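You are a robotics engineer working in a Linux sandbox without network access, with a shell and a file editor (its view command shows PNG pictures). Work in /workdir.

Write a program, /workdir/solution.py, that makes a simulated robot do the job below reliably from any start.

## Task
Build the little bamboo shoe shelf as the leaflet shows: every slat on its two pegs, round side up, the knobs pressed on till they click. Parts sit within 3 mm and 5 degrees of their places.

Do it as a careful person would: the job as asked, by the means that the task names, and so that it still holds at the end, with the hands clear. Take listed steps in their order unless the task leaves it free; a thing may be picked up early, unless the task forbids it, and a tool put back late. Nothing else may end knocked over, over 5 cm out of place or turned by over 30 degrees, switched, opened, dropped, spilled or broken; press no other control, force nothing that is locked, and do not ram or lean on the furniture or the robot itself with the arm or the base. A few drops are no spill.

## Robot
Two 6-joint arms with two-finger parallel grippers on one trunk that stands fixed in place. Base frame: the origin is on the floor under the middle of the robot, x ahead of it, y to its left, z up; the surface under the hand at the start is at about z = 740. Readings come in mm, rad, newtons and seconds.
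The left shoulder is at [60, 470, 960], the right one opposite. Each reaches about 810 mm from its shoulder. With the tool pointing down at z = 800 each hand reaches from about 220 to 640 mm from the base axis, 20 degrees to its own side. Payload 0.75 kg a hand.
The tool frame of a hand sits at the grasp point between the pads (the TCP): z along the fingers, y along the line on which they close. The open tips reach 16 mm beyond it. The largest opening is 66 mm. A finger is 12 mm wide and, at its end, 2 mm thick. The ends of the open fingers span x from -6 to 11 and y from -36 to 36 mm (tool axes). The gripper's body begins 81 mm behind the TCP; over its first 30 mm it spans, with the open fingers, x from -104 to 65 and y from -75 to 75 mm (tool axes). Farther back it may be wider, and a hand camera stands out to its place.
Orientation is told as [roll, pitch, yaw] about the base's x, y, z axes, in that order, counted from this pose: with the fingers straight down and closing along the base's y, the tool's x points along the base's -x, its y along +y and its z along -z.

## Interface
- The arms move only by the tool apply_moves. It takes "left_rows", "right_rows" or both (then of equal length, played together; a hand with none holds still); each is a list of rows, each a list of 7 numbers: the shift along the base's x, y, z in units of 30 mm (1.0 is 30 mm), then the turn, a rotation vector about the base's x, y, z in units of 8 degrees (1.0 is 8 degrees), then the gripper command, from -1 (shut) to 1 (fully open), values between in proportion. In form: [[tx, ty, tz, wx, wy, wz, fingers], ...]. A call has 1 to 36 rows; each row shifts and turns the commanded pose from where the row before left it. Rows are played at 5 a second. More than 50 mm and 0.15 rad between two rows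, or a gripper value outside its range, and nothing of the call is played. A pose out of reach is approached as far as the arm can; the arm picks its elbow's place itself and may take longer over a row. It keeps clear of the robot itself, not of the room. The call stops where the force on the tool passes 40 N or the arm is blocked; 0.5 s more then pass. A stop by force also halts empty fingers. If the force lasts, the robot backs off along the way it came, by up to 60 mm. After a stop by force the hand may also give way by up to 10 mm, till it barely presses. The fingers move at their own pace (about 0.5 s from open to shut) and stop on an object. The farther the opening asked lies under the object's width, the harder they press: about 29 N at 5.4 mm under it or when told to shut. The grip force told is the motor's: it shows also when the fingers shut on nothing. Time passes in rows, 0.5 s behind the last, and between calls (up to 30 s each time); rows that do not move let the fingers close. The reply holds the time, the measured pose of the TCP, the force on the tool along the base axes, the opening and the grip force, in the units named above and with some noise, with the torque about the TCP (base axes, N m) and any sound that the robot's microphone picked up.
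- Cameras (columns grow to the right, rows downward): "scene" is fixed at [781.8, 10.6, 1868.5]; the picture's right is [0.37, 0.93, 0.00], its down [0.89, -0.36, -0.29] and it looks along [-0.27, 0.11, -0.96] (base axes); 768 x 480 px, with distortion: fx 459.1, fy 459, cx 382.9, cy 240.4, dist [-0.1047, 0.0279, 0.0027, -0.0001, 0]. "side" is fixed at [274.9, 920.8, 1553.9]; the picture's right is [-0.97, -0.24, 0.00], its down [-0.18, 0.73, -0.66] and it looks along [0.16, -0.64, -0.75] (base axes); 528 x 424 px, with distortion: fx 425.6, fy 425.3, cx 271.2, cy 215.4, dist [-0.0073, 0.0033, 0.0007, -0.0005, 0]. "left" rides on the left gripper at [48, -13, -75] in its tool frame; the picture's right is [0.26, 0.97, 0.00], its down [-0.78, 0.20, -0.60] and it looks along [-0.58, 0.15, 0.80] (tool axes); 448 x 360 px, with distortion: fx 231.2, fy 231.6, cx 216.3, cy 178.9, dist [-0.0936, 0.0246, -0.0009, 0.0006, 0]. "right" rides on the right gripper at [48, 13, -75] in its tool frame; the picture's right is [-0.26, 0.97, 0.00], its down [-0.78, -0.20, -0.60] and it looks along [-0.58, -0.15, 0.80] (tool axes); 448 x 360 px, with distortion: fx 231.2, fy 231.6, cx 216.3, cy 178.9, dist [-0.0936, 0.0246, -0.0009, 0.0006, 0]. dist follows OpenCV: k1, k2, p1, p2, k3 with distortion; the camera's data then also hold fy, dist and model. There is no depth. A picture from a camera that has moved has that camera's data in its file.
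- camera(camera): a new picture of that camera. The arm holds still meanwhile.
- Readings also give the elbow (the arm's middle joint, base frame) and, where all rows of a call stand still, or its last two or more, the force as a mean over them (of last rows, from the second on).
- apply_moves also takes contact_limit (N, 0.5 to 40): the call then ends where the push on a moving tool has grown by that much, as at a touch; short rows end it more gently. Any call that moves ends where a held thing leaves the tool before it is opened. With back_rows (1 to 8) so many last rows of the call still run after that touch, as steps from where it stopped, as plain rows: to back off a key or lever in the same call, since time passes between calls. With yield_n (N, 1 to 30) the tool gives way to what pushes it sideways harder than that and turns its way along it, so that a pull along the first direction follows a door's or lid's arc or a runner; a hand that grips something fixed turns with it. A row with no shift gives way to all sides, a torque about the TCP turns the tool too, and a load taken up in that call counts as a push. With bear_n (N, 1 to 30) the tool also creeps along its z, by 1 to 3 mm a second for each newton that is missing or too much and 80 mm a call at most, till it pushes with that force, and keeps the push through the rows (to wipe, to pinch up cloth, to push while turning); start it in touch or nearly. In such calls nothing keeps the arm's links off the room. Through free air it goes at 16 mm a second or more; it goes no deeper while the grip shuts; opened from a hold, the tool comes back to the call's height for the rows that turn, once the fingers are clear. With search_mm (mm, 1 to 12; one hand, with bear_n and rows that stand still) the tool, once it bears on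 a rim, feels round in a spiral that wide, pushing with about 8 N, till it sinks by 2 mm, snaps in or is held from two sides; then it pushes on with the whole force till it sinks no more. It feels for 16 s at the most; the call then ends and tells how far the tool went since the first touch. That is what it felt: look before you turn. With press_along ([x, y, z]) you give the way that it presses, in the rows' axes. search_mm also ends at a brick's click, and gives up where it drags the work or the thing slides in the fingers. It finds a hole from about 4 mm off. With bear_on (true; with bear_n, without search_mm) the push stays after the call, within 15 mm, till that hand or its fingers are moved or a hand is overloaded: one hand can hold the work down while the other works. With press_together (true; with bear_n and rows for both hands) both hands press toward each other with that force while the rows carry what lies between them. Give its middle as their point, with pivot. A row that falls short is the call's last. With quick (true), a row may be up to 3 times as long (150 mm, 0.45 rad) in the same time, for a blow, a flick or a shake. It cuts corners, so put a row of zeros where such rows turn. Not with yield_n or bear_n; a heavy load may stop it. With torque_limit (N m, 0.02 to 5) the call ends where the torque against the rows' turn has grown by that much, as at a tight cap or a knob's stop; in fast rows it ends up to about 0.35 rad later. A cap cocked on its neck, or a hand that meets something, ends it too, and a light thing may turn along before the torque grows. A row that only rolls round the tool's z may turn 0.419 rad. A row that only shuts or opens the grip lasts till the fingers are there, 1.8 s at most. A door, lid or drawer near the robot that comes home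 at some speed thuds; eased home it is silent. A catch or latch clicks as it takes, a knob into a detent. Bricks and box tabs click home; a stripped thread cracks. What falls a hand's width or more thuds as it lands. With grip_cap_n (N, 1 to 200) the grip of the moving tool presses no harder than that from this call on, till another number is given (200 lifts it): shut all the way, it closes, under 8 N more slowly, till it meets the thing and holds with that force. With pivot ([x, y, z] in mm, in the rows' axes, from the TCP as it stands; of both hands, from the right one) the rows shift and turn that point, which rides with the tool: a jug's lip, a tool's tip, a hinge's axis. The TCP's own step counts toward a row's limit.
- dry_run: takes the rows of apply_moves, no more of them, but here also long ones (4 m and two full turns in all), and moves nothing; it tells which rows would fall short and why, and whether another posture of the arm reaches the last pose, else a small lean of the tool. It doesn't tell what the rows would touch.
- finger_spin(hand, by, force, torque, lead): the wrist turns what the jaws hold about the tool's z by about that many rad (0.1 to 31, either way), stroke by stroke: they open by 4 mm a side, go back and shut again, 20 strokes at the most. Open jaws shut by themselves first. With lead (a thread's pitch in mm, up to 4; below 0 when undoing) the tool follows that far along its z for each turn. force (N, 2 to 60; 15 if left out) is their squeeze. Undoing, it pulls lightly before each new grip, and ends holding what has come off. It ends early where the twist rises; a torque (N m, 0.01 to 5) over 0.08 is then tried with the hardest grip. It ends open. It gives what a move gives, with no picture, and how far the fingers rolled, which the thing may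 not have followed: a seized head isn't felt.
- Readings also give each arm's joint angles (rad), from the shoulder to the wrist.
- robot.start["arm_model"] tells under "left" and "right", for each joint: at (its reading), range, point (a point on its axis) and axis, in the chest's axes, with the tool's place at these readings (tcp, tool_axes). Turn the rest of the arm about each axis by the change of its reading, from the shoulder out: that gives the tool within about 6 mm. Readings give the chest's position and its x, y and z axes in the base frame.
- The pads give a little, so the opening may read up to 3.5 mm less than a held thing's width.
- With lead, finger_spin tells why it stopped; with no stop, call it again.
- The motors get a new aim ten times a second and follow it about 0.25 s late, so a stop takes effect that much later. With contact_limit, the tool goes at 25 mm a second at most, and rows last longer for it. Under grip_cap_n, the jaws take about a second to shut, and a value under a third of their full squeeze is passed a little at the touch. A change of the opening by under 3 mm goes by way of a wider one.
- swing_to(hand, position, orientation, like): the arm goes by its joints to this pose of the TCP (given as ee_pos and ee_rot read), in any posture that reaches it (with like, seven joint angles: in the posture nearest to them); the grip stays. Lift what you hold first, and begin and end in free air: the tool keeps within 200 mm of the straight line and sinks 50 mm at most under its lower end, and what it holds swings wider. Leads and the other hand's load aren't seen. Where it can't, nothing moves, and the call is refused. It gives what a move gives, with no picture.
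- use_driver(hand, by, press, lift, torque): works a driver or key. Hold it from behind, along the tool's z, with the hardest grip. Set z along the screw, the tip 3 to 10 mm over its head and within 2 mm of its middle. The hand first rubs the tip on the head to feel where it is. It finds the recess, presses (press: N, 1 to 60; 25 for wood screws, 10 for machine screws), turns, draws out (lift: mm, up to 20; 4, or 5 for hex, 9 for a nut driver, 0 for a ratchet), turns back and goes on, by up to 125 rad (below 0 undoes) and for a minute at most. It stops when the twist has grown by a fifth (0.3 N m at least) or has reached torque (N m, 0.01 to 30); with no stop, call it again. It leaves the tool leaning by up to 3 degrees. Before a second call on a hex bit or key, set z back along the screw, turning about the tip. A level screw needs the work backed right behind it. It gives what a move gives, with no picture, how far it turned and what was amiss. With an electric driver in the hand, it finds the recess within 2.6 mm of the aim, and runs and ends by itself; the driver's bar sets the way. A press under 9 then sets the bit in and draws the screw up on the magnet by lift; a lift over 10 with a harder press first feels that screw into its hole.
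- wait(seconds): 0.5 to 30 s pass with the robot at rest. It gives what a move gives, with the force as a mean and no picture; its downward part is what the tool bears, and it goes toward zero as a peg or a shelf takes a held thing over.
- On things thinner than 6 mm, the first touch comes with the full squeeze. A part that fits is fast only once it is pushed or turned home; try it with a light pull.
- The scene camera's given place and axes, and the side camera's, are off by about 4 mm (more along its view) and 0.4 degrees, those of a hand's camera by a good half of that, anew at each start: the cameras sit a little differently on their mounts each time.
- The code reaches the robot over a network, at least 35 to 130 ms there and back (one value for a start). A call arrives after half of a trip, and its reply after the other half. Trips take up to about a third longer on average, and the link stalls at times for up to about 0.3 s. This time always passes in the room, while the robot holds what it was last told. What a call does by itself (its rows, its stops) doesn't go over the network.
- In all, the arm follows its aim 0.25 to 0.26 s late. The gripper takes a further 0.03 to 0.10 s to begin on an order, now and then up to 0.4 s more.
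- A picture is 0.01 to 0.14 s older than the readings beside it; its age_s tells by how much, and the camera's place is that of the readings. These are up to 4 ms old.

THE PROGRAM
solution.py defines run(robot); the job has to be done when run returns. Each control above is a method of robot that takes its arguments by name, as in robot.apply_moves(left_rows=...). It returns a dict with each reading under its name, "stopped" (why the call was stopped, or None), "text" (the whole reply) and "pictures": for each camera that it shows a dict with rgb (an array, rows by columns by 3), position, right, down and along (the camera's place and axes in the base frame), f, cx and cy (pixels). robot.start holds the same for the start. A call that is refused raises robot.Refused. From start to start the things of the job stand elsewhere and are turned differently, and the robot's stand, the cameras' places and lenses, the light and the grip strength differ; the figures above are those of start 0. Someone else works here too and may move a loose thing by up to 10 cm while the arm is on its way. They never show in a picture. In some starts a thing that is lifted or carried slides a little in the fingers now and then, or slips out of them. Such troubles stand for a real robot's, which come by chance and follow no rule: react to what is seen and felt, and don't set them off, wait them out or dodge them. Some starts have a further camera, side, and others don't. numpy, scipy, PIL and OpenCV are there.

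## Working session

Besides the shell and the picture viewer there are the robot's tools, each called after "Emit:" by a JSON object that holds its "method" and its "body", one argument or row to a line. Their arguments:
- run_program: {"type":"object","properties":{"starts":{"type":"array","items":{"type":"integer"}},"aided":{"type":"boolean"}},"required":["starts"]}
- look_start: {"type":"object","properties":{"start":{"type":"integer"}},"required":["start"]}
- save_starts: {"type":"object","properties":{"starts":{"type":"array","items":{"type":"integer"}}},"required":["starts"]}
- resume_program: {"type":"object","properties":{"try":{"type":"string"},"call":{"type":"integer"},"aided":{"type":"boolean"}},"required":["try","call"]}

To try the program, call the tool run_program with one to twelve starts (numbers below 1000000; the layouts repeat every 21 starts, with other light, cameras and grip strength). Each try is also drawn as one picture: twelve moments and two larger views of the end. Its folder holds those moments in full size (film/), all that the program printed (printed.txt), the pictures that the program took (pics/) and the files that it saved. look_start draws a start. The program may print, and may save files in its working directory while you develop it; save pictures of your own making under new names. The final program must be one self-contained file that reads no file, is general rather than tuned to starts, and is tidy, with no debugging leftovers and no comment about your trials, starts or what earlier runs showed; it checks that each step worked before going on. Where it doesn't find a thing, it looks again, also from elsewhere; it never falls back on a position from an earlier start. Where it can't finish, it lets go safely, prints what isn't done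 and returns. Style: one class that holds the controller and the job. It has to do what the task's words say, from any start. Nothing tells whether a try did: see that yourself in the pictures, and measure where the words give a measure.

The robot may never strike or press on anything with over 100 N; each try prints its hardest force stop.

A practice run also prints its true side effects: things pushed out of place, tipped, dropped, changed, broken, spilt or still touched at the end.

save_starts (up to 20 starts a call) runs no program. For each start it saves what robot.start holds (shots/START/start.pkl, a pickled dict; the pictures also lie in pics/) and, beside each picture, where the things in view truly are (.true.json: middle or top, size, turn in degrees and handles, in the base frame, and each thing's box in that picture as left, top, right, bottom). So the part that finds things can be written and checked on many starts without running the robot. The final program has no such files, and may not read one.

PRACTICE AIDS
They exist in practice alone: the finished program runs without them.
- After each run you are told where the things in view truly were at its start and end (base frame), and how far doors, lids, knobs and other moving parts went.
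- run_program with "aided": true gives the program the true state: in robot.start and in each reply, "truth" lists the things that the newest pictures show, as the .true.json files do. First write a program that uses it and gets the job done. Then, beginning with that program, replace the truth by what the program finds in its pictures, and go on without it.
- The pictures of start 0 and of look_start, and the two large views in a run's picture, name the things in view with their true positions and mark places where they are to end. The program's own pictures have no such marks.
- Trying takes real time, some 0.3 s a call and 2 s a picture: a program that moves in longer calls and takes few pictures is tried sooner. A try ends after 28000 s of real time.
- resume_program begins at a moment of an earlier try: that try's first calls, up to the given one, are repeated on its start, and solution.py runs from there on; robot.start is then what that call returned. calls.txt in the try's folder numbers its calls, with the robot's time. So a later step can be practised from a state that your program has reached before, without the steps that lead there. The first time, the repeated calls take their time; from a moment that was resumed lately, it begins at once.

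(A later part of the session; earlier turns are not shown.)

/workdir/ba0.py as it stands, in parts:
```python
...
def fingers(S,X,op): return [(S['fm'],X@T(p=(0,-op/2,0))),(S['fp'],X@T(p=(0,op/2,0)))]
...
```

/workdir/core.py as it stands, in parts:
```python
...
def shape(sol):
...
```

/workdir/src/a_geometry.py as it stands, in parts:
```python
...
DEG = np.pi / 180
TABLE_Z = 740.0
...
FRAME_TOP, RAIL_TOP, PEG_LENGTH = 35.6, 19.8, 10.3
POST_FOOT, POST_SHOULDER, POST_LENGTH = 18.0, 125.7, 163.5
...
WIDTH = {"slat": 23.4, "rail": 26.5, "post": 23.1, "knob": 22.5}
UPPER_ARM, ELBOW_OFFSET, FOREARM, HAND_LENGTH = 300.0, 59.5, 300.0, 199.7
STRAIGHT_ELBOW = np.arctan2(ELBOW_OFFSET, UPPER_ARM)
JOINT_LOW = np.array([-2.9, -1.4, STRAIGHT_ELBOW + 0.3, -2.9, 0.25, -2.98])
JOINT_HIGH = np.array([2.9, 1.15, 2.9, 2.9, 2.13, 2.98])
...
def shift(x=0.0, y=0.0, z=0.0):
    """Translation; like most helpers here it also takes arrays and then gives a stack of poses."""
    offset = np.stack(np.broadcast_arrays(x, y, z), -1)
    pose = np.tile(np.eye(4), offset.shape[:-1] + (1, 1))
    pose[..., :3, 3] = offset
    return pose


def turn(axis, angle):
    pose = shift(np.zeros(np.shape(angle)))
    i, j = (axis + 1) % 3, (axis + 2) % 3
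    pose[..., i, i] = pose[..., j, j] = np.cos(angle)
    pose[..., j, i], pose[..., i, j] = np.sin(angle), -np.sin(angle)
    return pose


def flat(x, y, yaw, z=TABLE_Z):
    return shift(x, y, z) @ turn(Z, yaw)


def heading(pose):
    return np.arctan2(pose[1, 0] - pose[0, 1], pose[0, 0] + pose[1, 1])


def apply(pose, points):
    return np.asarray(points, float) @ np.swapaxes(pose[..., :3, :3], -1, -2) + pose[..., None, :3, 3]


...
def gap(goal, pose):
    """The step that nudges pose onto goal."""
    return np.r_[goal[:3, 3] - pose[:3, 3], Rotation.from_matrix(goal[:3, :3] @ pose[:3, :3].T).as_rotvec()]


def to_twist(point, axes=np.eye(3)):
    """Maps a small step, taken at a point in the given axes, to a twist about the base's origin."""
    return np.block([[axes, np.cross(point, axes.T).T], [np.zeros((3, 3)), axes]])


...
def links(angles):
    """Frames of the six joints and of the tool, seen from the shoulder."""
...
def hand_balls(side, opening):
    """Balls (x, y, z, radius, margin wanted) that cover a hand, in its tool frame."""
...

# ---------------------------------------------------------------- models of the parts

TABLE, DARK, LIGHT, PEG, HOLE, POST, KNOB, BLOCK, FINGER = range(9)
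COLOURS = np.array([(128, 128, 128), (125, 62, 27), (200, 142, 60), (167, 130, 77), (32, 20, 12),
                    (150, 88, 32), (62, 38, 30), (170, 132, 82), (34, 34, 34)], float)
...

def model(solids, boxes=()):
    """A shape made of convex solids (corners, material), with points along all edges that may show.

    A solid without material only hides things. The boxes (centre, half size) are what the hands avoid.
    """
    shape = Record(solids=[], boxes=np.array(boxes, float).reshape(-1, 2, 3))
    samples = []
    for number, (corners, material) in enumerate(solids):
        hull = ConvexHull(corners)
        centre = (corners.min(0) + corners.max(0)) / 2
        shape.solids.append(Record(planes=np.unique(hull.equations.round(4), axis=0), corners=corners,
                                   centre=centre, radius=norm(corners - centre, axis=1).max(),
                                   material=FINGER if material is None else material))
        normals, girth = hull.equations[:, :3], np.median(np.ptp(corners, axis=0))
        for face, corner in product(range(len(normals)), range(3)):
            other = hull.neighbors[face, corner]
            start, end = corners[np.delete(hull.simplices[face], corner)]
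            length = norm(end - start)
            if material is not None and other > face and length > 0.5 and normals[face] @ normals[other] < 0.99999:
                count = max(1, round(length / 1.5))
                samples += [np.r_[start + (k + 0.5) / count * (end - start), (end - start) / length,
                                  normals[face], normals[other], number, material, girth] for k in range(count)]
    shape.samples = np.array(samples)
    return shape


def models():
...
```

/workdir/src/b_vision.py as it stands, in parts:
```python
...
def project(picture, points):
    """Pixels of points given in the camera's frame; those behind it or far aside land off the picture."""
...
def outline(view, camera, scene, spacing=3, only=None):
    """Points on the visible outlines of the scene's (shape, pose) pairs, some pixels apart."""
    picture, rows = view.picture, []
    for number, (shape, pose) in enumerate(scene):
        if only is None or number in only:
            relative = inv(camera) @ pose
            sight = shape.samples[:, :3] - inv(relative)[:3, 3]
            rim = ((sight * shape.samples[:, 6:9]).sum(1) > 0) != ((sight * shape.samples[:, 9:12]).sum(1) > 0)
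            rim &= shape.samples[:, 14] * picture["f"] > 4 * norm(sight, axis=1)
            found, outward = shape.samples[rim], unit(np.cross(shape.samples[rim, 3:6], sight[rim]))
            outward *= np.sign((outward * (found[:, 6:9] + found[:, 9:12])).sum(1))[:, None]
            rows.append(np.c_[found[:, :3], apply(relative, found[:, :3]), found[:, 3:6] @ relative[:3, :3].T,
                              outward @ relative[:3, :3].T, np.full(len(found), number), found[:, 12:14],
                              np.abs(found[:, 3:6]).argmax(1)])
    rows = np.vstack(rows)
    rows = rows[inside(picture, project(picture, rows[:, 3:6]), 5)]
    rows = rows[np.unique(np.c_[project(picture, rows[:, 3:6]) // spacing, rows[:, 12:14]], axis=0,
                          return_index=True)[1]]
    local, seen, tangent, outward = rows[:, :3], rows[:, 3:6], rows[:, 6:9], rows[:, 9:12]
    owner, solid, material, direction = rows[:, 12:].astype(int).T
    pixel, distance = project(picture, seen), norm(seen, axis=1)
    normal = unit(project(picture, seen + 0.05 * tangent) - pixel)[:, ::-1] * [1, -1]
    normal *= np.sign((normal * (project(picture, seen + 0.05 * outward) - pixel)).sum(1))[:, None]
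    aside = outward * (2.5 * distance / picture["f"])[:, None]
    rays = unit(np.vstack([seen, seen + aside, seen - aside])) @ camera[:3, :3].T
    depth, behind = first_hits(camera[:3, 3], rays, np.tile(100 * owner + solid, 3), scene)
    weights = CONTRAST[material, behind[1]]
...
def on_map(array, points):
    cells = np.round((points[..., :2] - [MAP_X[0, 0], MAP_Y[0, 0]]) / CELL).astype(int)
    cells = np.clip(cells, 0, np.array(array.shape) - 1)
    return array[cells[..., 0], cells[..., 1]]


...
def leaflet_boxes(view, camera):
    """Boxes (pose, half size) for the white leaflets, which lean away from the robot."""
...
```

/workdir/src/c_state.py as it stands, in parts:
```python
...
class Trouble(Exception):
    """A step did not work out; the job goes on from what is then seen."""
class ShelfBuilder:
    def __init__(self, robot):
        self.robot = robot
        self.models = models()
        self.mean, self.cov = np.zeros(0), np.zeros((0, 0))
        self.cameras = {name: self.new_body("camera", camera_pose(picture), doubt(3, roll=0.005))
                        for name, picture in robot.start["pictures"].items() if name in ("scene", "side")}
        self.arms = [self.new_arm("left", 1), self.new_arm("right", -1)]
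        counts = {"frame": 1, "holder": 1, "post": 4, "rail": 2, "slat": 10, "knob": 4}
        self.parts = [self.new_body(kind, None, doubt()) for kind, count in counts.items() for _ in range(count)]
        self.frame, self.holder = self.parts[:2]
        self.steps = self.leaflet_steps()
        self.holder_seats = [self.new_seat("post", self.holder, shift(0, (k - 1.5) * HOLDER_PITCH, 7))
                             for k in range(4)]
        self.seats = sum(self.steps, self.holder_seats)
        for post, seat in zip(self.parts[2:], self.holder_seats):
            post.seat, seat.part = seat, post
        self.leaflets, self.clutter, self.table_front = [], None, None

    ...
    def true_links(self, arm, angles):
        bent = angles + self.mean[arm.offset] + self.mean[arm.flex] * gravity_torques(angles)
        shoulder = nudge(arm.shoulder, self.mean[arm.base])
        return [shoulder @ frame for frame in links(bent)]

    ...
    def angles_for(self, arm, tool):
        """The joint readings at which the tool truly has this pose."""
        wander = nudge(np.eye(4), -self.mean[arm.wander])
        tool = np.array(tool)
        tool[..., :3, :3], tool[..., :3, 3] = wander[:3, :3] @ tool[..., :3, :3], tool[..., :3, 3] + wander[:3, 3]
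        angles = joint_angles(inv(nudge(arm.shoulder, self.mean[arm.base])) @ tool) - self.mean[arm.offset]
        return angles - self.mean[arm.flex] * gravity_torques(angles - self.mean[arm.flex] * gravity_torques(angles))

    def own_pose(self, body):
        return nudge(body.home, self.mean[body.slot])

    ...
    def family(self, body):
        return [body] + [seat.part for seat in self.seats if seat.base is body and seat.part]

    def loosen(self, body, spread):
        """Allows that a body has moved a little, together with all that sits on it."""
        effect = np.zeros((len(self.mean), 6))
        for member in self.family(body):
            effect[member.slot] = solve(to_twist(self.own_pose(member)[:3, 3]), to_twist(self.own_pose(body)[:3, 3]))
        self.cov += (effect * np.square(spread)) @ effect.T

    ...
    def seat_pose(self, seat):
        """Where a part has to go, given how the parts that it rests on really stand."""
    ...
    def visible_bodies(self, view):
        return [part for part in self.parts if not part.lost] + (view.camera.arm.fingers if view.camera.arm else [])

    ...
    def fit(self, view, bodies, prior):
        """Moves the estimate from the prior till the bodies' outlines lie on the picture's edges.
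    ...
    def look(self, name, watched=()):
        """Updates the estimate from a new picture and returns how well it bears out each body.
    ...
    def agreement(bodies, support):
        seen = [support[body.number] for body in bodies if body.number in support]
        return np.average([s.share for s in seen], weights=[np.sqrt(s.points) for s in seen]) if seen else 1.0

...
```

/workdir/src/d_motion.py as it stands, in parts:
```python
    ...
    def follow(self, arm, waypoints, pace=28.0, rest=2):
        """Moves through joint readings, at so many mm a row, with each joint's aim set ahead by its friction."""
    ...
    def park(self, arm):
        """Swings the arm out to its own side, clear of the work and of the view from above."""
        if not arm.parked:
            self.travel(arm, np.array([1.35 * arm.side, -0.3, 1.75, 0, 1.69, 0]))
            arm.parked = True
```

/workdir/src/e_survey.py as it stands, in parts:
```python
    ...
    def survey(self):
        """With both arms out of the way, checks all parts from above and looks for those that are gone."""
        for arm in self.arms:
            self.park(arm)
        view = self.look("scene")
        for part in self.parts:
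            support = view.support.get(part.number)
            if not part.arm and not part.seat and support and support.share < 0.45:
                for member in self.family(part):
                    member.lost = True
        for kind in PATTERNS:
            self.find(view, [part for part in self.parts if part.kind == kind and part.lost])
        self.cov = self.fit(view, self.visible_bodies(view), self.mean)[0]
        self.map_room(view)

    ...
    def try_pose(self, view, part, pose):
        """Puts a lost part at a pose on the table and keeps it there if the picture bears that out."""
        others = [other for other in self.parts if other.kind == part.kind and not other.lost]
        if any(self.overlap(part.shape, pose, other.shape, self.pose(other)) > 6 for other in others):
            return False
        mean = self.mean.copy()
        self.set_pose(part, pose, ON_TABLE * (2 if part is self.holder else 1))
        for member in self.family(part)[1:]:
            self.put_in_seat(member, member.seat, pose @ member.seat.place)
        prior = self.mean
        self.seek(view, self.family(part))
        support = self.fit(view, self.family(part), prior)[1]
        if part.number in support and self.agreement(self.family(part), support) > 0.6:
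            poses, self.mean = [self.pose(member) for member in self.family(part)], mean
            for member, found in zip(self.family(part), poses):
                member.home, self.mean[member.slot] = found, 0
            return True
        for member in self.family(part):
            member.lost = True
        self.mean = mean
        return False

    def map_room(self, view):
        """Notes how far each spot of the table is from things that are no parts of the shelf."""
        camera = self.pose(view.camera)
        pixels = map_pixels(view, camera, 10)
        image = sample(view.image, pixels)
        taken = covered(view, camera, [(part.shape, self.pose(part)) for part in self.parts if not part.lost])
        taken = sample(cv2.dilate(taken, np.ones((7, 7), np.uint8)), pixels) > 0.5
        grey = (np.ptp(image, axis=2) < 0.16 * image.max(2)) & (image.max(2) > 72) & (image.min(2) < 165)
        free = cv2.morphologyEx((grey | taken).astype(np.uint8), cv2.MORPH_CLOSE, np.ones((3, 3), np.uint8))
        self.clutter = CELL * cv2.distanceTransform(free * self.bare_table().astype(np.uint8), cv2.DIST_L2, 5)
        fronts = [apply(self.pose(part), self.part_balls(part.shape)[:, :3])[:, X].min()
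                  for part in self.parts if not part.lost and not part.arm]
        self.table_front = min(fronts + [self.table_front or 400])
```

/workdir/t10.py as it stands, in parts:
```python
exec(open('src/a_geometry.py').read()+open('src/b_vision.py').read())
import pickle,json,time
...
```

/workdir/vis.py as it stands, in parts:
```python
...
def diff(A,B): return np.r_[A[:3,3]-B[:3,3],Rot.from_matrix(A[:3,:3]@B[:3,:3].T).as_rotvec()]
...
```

```bash
cd /workdir/src && python3 - <<'E'
s=open('e_survey.py').read()
s=s.replace('''        view = self.look("scene")
        for part in self.parts:
''','''        view = self.look("scene")
        self.leaflets = leaflet_boxes(view, self.pose(view.camera))
        for part in self.parts:
''').replace("self.overlap(part.shape, pose, other.shape, self.pose(other)) > 6 for other in others","self.room_around(part, pose, [other]) < -6 for other in others").replace("self.part_balls(part.shape)[:, :3]","part.shape.balls[:, :3]")
s=s.replace('''        fronts = [apply(self.pose(part), part.shape.balls[:, :3])[:, X].min()
''','''        fronts = [apply(self.pose(part), part.shape.balls[:, :3])[:, X].min()
''')
open('e_survey.py','w').write(s)
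s=open('a_geometry.py').read()
s=s.replace('''    shape.samples = np.array(samples)
''','''    shape.samples, shape.balls = np.array(samples), np.array([ball for box in shape.boxes for ball in box_balls(*box)])
''').replace('''def model(solids''','''def box_balls(centre, half):
    """Balls (x, y, z, radius, margin wanted) in a row along a box."""
    radius, way = np.median(half), np.eye(3)[half.argmax()]
    length = half.max() - radius
    return [(*(centre + way * at), radius, 2) for at in np.linspace(-length, length, 2 + int(length / 9))]


def model(solids''')
s=s.replace('''

# ---------------------------------------------------------------- models of the parts
''','''

def ball_gaps(centres, radii, boxes):
    """Distance of each ball from the nearest of the boxes (pose, half size), up to 40."""
    gaps, points = np.full(centres.shape[:-1], 40.0), centres.reshape(-1, 3)
    low, high = points.min(0) - 40 - radii.max(), points.max(0) + 40 + radii.max()
    for pose, half in boxes:
        extent = np.abs(pose[:3, :3]) @ half
        if (pose[:3, 3] + extent > low).all() and (pose[:3, 3] - extent < high).all():
            beyond = np.abs((centres - pose[:3, 3]) @ pose[:3, :3]) - half
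            gaps = np.minimum(gaps, norm(np.maximum(beyond, 0), axis=-1) + np.minimum(beyond.max(-1), 0) - radii)
    return gaps


# ---------------------------------------------------------------- ways to hold the parts

PAD = np.array([3.8, 0, 12.0])
FINGER_END = 16.5
BACK_OFF = 55.0


def grasp_table(kind):
    """Tool poses in the part's frame, as approached and as held once the jaws have squared the part up.

    A tilt turns the tool about its closing line; a skew or lean turns that line, for parts at the edge of reach.
    """
    options = {
        "slat": [*product(range(-60, 61, 15), (-36, -24, -12, 0, 12, 24, 33, 40), [0], [0]),
                 *product(range(-60, 61, 30), (-36, 24, 33, 40), (-44, -32, -20, 20, 32, 44), [0])],
        "rail": [*product(range(-75, 76, 15), (-36, -24, -12, 0, 12, 24, 33, 40), [0], [0]),
                 *product(range(-75, 76, 25), (-36, 24, 33, 40), [0], (-18, -12, -6, 6, 12, 18))],
        "post": [*product((112, 95, 78), (-30, -15, 0, 15, 30, 40, 50, 60), [0], [0])],
        "knob": [*product([0], (-36, -24, -12, 0, 12, 24, 32, 38, 44), [0], [0])],
    }[kind]
    offset, tilt, skew, lean = (np.array(options) * [1, DEG, DEG, DEG]).T
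    opening = (WIDTH[kind] + 12 * np.abs(np.sin(skew))) / np.cos(skew) + 11
    down = turn(Y, np.pi - tilt)
    if kind in ("post", "knob"):
        held = approach = shift(z=offset + (kind == "knob") * 10) @ down @ shift(*-PAD)
        cost = np.square((tilt - 10 * DEG * (kind == "post")) / 0.5) + (kind == "post") * (112 - offset) / 40
    else:
        spot = turn(Z, np.pi / 2 * (kind == "rail")) @ shift(offset, 0, 1.2 + 2 * (kind == "rail") + 5 * abs(np.sin(tilt)))
        tip = down @ shift(-PAD[X], 0, -FINGER_END)
        held = spot @ tip
        approach = spot @ shift(z=opening / 2 * np.abs(np.sin(lean))) @ turn(Z, skew) @ turn(X, lean) @ tip
        cost = np.square(tilt / 0.45) + np.square((offset + 30 * (kind == "slat")) / 45)
        cost += 3 * ((skew != 0) | (lean != 0)) + np.square(skew / 0.4) + np.square(lean / 0.15)
    spins = turn(Z, np.arange(0, 360, 15 if kind in ("post", "knob") else 180) * DEG)
    return Record(approach=approach, held=held, opening=opening, cost=cost, skew=skew, lean=lean, spins=spins)


# ---------------------------------------------------------------- models of the parts
''')
open('a_geometry.py','w').write(s)
s=open('c_state.py').read()
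s=s.replace('''        self.models = models()
''','''        self.models, self.grasps = models(), {kind: grasp_table(kind) for kind in WIDTH}
''')
s=s.replace('''        effect = np.zeros((len(self.mean), 6))
        for member in self.family(body):
            effect[member.slot] = solve(to_twist(self.own_pose(member)[:3, 3]), to_twist(self.own_pose(body)[:3, 3]))
''','''        effect, centre = np.zeros((len(self.mean), 6)), PAD if body.arm else self.own_pose(body)[:3, 3]
        for member in self.family(body):
            effect[member.slot] = solve(to_twist(self.own_pose(member)[:3, 3]), to_twist(centre))
''')
open('c_state.py','w').write(s)
E
cat > f_plan.py <<'E'
    # ------------------------------------------------------------ planning

    def part_boxes(self, part, pose=None):
        pose = self.pose(part) if pose is None else pose
        return [(pose @ shift(*centre), half) for centre, half in part.shape.boxes]

    def obstacles(self, without=None, finished=False):
        """Boxes of all that stands around, now or as if the shelf were finished, and of the robot's stand."""
        boxes = self.leaflets + [(arm.shoulder @ shift(z=-180), np.array([110, 110, 130])) for arm in self.arms]
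        for part in self.parts:
            if part is not without and not part.lost and not part.arm and not (finished and part.kind == "post"):
                boxes = boxes + self.part_boxes(part)
        for seat in sum(self.steps[1:4], []) if finished else ():
            boxes = boxes + self.part_boxes(Record(shape=self.models[seat.kind]), self.seat_pose(seat))
        return boxes

    def room_around(self, part, poses, others):
        boxes = [box for other in others for box in self.part_boxes(other)]
        return ball_gaps(apply(poses, part.shape.balls[:, :3]), part.shape.balls[:, 3], boxes).min(-1)

    def arm_gaps(self, arm, angles, opening, boxes, load=None):
        """For each posture, the least spare room of the hand, the forearm and the load; also that over clutter."""
        frames = self.true_links(arm, angles)
        balls = hand_balls(arm.side, opening)
        if load:
            balls = np.vstack([balls, np.c_[apply(self.own_pose(load), load.shape.balls[:, :3]), load.shape.balls[:, 3:]]])
        forearm = [(0, 0, z, 42, 8) for z in range(0, 300, 50)]
        centres = np.concatenate([apply(frames[6], balls[:, :3]), apply(frames[2], np.array(forearm)[:, :3])], -2)
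        radii, margins = np.vstack([balls, forearm])[:, 3:].T
        height = centres[..., Z] - TABLE_Z - radii
        spare = np.minimum(ball_gaps(centres, radii, boxes), np.where(margins > 1, height, height + 4)) - margins
        if self.clutter is None:
            return spare.min(-1), spare.min(-1)
        return spare.min(-1), np.maximum(on_map(self.clutter, centres) - radii, height - 45).min(-1)

    def pose_costs(self, arm, tools, opening, lift, boxes):
        """How awkward it is to grasp or let go at each tool pose; infinite where the arm can't."""
        costs, which = np.full(len(tools), np.inf), np.arange(len(tools))
        wrists = tools[:, :3, 3] - HAND_LENGTH * tools[:, :3, 2] - arm.shoulder[:3, 3]
        which = which[norm(wrists, axis=1) < 625]
        costs[which] = 0
        for stage in (shift(z=lift) @ tools, tools @ shift(z=-BACK_OFF), tools):
            if len(which):
                angles = self.angles_for(arm, stage[which])
                spare = np.minimum(angles - JOINT_LOW, JOINT_HIGH - angles).min(1)
                costs[which] += np.where(spare > 0, 1.5 * np.square(np.maximum(1 - spare / 0.25, 0)), np.inf)
                angles, which = angles[spare > 0], which[spare > 0]
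            if len(which):
                room, over_clutter = self.arm_gaps(arm, angles, opening, boxes)
                costs[which] += np.where(room > 0, np.maximum(1 - room / 3, 0) + np.clip(-over_clutter / 8, 0, 3), np.inf)
                which = which[room > 0]
        return costs

    def place_costs(self, arm, kind, places, tools, boxes, opening=None):
        """Costs, by place, grasp and symmetric turn of the part, of having the tool at its place."""
        spins = self.grasps[kind].spins
        costs = [self.pose_costs(arm, (place.pose @ spins[None] @ tools[:, None]).reshape(-1, 4, 4),
                                 opening or WIDTH[kind] + 11, self.lift_height(kind, place.seat), boxes)
                 for place in places]
        return np.reshape(costs, (len(places), len(tools), len(spins)))

    @staticmethod
    def seat_depth(kind):
        return {"slat": PEG_LENGTH, "post": POST_FOOT, "rail": POST_LENGTH - POST_SHOULDER,
                "knob": POST_LENGTH - POST_SHOULDER - RAIL_TOP}[kind]

    def lift_height(self, kind, seat):
        return self.seat_depth(kind) + 22 if seat else 35

    def place_at(self, seat):
        return Record(seat=seat, pose=self.seat_pose(seat), cost=0.0)

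    def stopovers(self, part, boxes, goals):
        """Places where a part can wait for another grasp: free holes for a post, else free spots of the table."""
        if part.kind == "post":
            wanted = [goal.seat.name for goal in goals]
            return [self.place_at(seat) for seat in self.steps[1] + self.holder_seats
                    if not seat.part and seat.name not in wanted]
        yaws = {"slat": range(-90, 90, 15), "rail": range(-90, 90, 5), "knob": [0]}[part.kind]
        x, y, yaw = np.array([*product(np.arange(self.table_front, 660, 10), range(-500, 501, 15), yaws)]).T
        poses, balls = flat(x, y, yaw * DEG), part.shape.balls
        centres = apply(poses, balls[:, :3])
        room = (on_map(self.clutter, centres) - balls[:, 3]).min(1)
        room[centres[..., X].min(1) < self.table_front] = 0
        room[room > 10] = np.minimum(room[room > 10], ball_gaps(centres[room > 10], balls[:, 3], boxes).min(1))
        ends = centres[:, [0, -1] if part.kind != "rail" else balls[:, Y].argsort()[[0, -1]], :2]
        merit, places = np.where(room > 11, np.minimum(room, 30) - np.abs(y) / 25, -np.inf), []
        while len(places) < 70 and merit.max() > -np.inf:
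            best = merit.argmax()
            places.append(Record(seat=None, pose=poses[best], cost=max(0.0, 25 - room[best]) / 7))
            apart = [norm(ends - ends[best, order], axis=2).max(1) for order in ([0, 1], [1, 0])]
            merit[np.minimum(*apart) < 42] = -np.inf
        return places

    def onward_costs(self, part, goals, boxes, stopovers):
        """Each arm's cost of using each grasp at the stopovers and goals, and what is left to do from each."""
        table, places = self.grasps[part.kind], goals + stopovers
        tools, index = np.unique(table.held.round(6), axis=0, return_inverse=True)
        use = np.array([self.place_costs(arm, part.kind, places, tools, boxes).min(2)[:, index.ravel()]
                        for arm in self.arms])
        left = np.array([goal.cost for goal in goals] + [np.inf] * len(stopovers))
        for _ in range(2):
            once_held = (use + left[:, None]).min(1) + table.cost
            from_there = (use + once_held[:, None]).min((0, 2)) + [place.cost + 5 for place in places]
            left[len(goals):] = from_there[len(goals):]
        return Record(places=places, left=left, once_held=(use + left[:, None]).min(1))

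    def plan_move(self, part, goals, relay, finished=False):
        """The cheapest arm and grasp that bring a part to one of the goals, by way of stopovers if relay."""
        table, boxes = self.grasps[part.kind], self.obstacles(part, finished)
        here = [Record(seat=part.seat, pose=self.pose(part))]
        picks = np.zeros((2, len(table.cost), len(table.spins)))
        for (number, arm), opening in product(enumerate(self.arms), np.unique(table.opening)):
            same = table.opening == opening
            picks[number, same] = self.place_costs(arm, part.kind, here, table.approach[same], boxes, opening)[0]
        if not np.isfinite(picks).any():
            return Record(cost=np.inf)
        onward = self.onward_costs(part, goals, boxes, self.stopovers(part, boxes, goals) if relay else [])
        total = picks + (onward.once_held + table.cost)[..., None]
        number, grasp, spin = np.unravel_index(total.argmin(), total.shape)
        return Record(cost=total.min(), part=part, arm=self.arms[number], grasp=grasp, spin=table.spins[spin],
                      onward=onward)

    def plan_put(self, arm, onward):
        """The best place, and turn of the part there, for the load as it really sits in the fingers."""
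        part = arm.load
        usable = np.flatnonzero(np.isfinite(onward.left))
        costs = self.place_costs(arm, part.kind, [onward.places[k] for k in usable], inv(self.own_pose(part))[None],
                                 self.obstacles(part))[:, 0] + onward.left[usable, None]
        place, spin = np.unravel_index(costs.argmin(), costs.shape)
        return Record(cost=costs.min(), place=onward.places[usable[place]], spin=self.grasps[part.kind].spins[spin])

    def travel(self, arm, goal):
        """Moves to these joint readings through free air, raising the arm on the way as far as needed."""
        def raised(angles, amount):
            return np.clip(angles + amount * np.array([0, -1, 0.3, 0, 0.7, 0]), JOINT_LOW, JOINT_HIGH)

        if (np.minimum(goal - JOINT_LOW, JOINT_HIGH - goal) < -0.06).any():
            raise Trouble(f"the {arm.name} arm can't reach")
        amounts, share = (0, 0.06, 0.14, 0.25, 0.4, 0.6), np.linspace(0, 1, 25)
        routes = np.array([[arm.angles, raised(arm.angles, a), raised(goal, b), goal] for a, b in product(amounts, amounts)])
        postures = np.concatenate([routes[:, k, None] + share[::step, None] * (routes[:, k + 1] - routes[:, k])[:, None]
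                                   for k, step in enumerate((6, 1, 6))], 1)
        room = np.minimum(*self.arm_gaps(arm, postures, arm.asked if not arm.load else arm.opening,
                                         self.obstacles(), arm.load))
        steps = norm(np.diff(links(postures)[-1][..., :3, 3], axis=1), axis=2)
        cost = (steps * (1 + np.square(np.maximum(26 - room[:, 1:], 0) / 4))).sum(1)
        cost += 1000 * np.maximum(np.minimum(room[:, [0, -1]].min(1), 8) - room.min(1), 0)
        route = routes[cost.argmin()]
        if room[cost.argmin()].min() < min(room[0, 0], room[0, -1], 0) - 3:
            raise Trouble(f"no free way for the {arm.name} arm")
        self.follow(arm, [b for a, b in zip(route, route[1:]) if np.abs(b - a).max() > 1e-6] or [goal])

E
cat > g_job.py <<'E'
    # ------------------------------------------------------------ the job

    def calibrate(self, arm):
        """Looks at the frame from a few postures, which shows most of the arm's errors."""
        shoulder = arm.shoulder[:2, 3]
        toward = self.pose(self.frame)[:2, 3] - shoulder
        bearing = np.arctan2(toward[Y], toward[X])
        for radius, height, swing, yaw, tilt in ((400, 1010, 0, 0, 0), (370, 990, 25, -15, -15), (470, 990, 5, 45, 0),
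                                                 (480, 990, 0, -30, 20)):
            azimuth = bearing + arm.side * swing * DEG
            spot = shoulder + radius * np.array([np.cos(azimuth), np.sin(azimuth)])
            tool = flat(*spot, azimuth + arm.side * yaw * DEG, height) @ turn(Y, np.pi - tilt * DEG)
            self.travel(arm, self.angles_for(arm, tool))
            self.look(arm.name)

E
cat > z_dev.py <<'E'

# ======== development only
import pickle, time, traceback, os, sys, functools
np.set_printoptions(suppress=True, linewidth=200, precision=2)
class Dev:
    n=0; calls=0; f=None; t0=time.time(); log=[]
def L(*a):
    if Dev.f is None: Dev.f=open('dev.txt','w')
    print(*a,file=Dev.f,flush=True)
def nm(b): return f"{b.kind}{b.number//6}"
def overlay(view,sc=2):
    im=cv2.resize(np.ascontiguousarray(view.picture['rgb'][:,:,::-1]),None,fx=sc,fy=sc,interpolation=cv2.INTER_CUBIC)
    if hasattr(view,'edges'):
        for u,g in zip(view.edges.pixel,view.good):
            cv2.circle(im,tuple(int(round(((x+.5)*sc-.5)*8)) for x in u),6,(0,255,0) if g else (0,0,255),-1,cv2.LINE_AA,3)
    return im[::-1,::-1] if view.camera.arm else im
def wrap(name):
    def deco(f):
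        old=getattr(ShelfBuilder,name)
        setattr(ShelfBuilder,name,lambda self,*a,**k:f(old,self,*a,**k))
    return deco
@wrap('look')
def _(old,self,name,watched=()):
    t=time.time(); cam=self.cameras[name]; v=old(self,name,watched); Dev.n+=1
    bodies=self.visible_bodies(v); v2=Record(**vars(v))
    if bodies:
        m=self.mean; self.fit(v2,bodies,m); self.mean=m
    os.makedirs('ov',exist_ok=True); cv2.imwrite(f'ov/{Dev.n:03d}.jpg',overlay(v2),[1,85])
    S=v.support
    L(f'  look#{Dev.n} c{Dev.calls} {name} agree {self.agreement([b for b in bodies if not b.arm],S):.2f} n{len(S)}',' '.join(f'{nm(b)}:{S[b.number].share:.2f}/{S[b.number].worst:.2f}/{S[b.number].points}' for b in bodies if b.number in S and (S[b.number].share<.55 or any(b is w for w,_ in watched))),f'{time.time()-t:.1f}s')
    return v
class Spy:
    def __init__(s,r): s.r=r; s.start=r.start; s.Refused=r.Refused
    def __getattr__(s,k):
        def f(**kw):
            rep=getattr(s.r,k)(**kw); Dev.calls+=1
            Dev.log.append((k,kw,{a:b for a,b in rep.items() if a not in('pictures',)}))
            extra={a:b for a,b in rep.items() if not a.startswith(('left_','right_','chest')) and a not in('text','time_s','pictures','truth') and b}
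            if extra and k!='dry_run': L('  !!',Dev.calls,extra)
            if k=='camera' and kw['camera']=='scene' and not os.path.exists('scene.pkl'): pickle.dump((s.start,rep),open('scene.pkl','wb'))
            return rep
        return f
def dev_run(robot,body):
    b=ShelfBuilder(Spy(robot))
    try: body(b)
    except Exception: L(traceback.format_exc()); print(traceback.format_exc()[-600:])
    pickle.dump(Dev.log,open('calls.pkl','wb')); L('real',round(time.time()-Dev.t0),'cpu',round(time.process_time()))
E
cat > ../mk.sh <<'E'
#!/bin/bash
cd /workdir/src; cat [a-h]_*.py > ../main.py; cat ../main.py z_dev.py $1 > ../solution.py; python3 -m py_compile ../solution.py
E
chmod +x ../mk.sh
cat > x1.py <<'E'
def body(b):
    b.survey()
    L('lost',[nm(p) for p in b.parts if p.lost],len(b.leaflets),b.table_front)
    for arm in b.arms:
        b.calibrate(arm); L(b.mean[arm.offset]*1000,b.mean[arm.flex]*1000,b.mean[arm.base],b.mean[b.cameras[arm.name].slot])
        if arm.side>0:
            for g in (0.45,0.38,0.3,0.24,0.18,0.12):
                q=np.array([-.5,0.9,STRAIGHT_ELBOW+g,0,1.3,0]); st=gap(arm.shoulder@links(q)[-1],arm.command)
                L(g,b.robot.dry_run(left_rows=[[*(st[:3]/30).tolist(),*(st[3:]/8/DEG).tolist(),1]])['text'][:200])
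        b.park(arm)
    L([(nm(p),b.pose(p)[:2,3].round(1).tolist(),round(heading(b.pose(p))/DEG,1)) for p in b.parts if not p.lost])
    pickle.dump(({k:v for k,v in vars(b).items() if k!='robot'}),open('state.pkl','wb'))
def run(robot): dev_run(robot,body)
E
../mk.sh x1.py && cd .. && cat > t11.py <<'E'
exec(open('solution.py').read())
import json
class Fake:
    Refused=Exception
    def __init__(s,st,rep=None): s.start=st; s.rep=rep or st
    def camera(s,camera): return s.rep
os.makedirs('v/w',exist_ok=True); os.chdir('v/w')
for s in map(int,sys.argv[1:]):
    st=pickle.load(open(f'/workdir/shots/{s}/start.pkl','rb')); b=ShelfBuilder(Fake(st)); t=time.time()
    for a in b.arms: a.parked=True
    b.survey(); print(s,[nm(p) for p in b.parts if p.lost],[(p[:2,3].round().tolist(),h[1].round()) for p,h in b.leaflets],round(time.time()-t,1))
    b.look('scene')
E
python3 t11.py 0 4 13 1
```

```text
Traceback (most recent call last):
  File "/workdir/t11.py", line 11, in <module>
    b.survey(); print(s,[nm(p) for p in b.parts if p.lost],[(p[:2,3].round().tolist(),h[1].round()) for p,h in b.leaflets],round(time.time()-t,1))
    ~~~~~~~~^^
  File "<string>", line 893, in survey
  File "<string>", line 1149, in <lambda>
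  File "<string>", line 1153, in _
  File "<string>", line 750, in look
  File "<string>", line 696, in fit
  File "<string>", line 684, in outlines
  File "<string>", line 370, in outline
ValueError: need at least one array to concatenate
```

```bash
cd /workdir/src && wc -l *.py | tail -12 && python3 - <<'E'
s=open('b_vision.py').read()
s=s.replace("    picture, rows = view.picture, []\n","    picture, rows = view.picture, [np.zeros((0, 16))]\n")
s=s.replace('''    rows = rows[np.unique(np.c_[project(picture, rows[:, 3:6]) // spacing, rows[:, 12:14]], axis=0,
                          return_index=True)[1]]
''','''    cells = np.c_[project(picture, rows[:, 3:6]) // spacing, rows[:, 12:14]]
    rows = rows[np.unique(cells @ [1e9, 1e6, 1e3, 1], return_index=True)[1]]
''')
open('b_vision.py','w').write(s)
E
../mk.sh x1.py; cd ..; python3 t11.py 0 4 13 1; cat v/w/dev.txt
```

```text
  293 a_geometry.py
  220 b_vision.py
  280 c_state.py
   93 d_motion.py
   75 e_survey.py
  153 f_plan.py
   15 g_job.py
   13 x1.py
   47 z_dev.py
 1189 total
0 [] [([748.0, 207.0], np.float64(214.0)), ([705.0, -600.0], np.float64(188.0))] 16.2
4 ['slat34'] [([768.0, -514.0], np.float64(99.0)), ([767.0, 110.0], np.float64(216.0))] 13.8
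13 ['slat34'] [([811.0, 208.0], np.float64(214.0)), ([768.0, -514.0], np.float64(97.0))] 11.1
1 ['rail24', 'slat34'] [([792.0, 60.0], np.float64(217.0)), ([773.0, -595.0], np.float64(187.0))] 10.8
  look#1 c0 scene agree 1.00 n0  0.1s
  look#2 c0 scene agree 0.96 n22  0.6s
  look#3 c0 scene agree 1.00 n0  0.1s
  look#4 c0 scene agree 0.98 n21  0.5s
  look#5 c0 scene agree 1.00 n0  0.0s
  look#6 c0 scene agree 0.96 n21  0.4s
  look#7 c0 scene agree 1.00 n0  0.0s
  look#8 c0 scene agree 0.94 n20 knob38:0.50/0.50/10 0.5s
```

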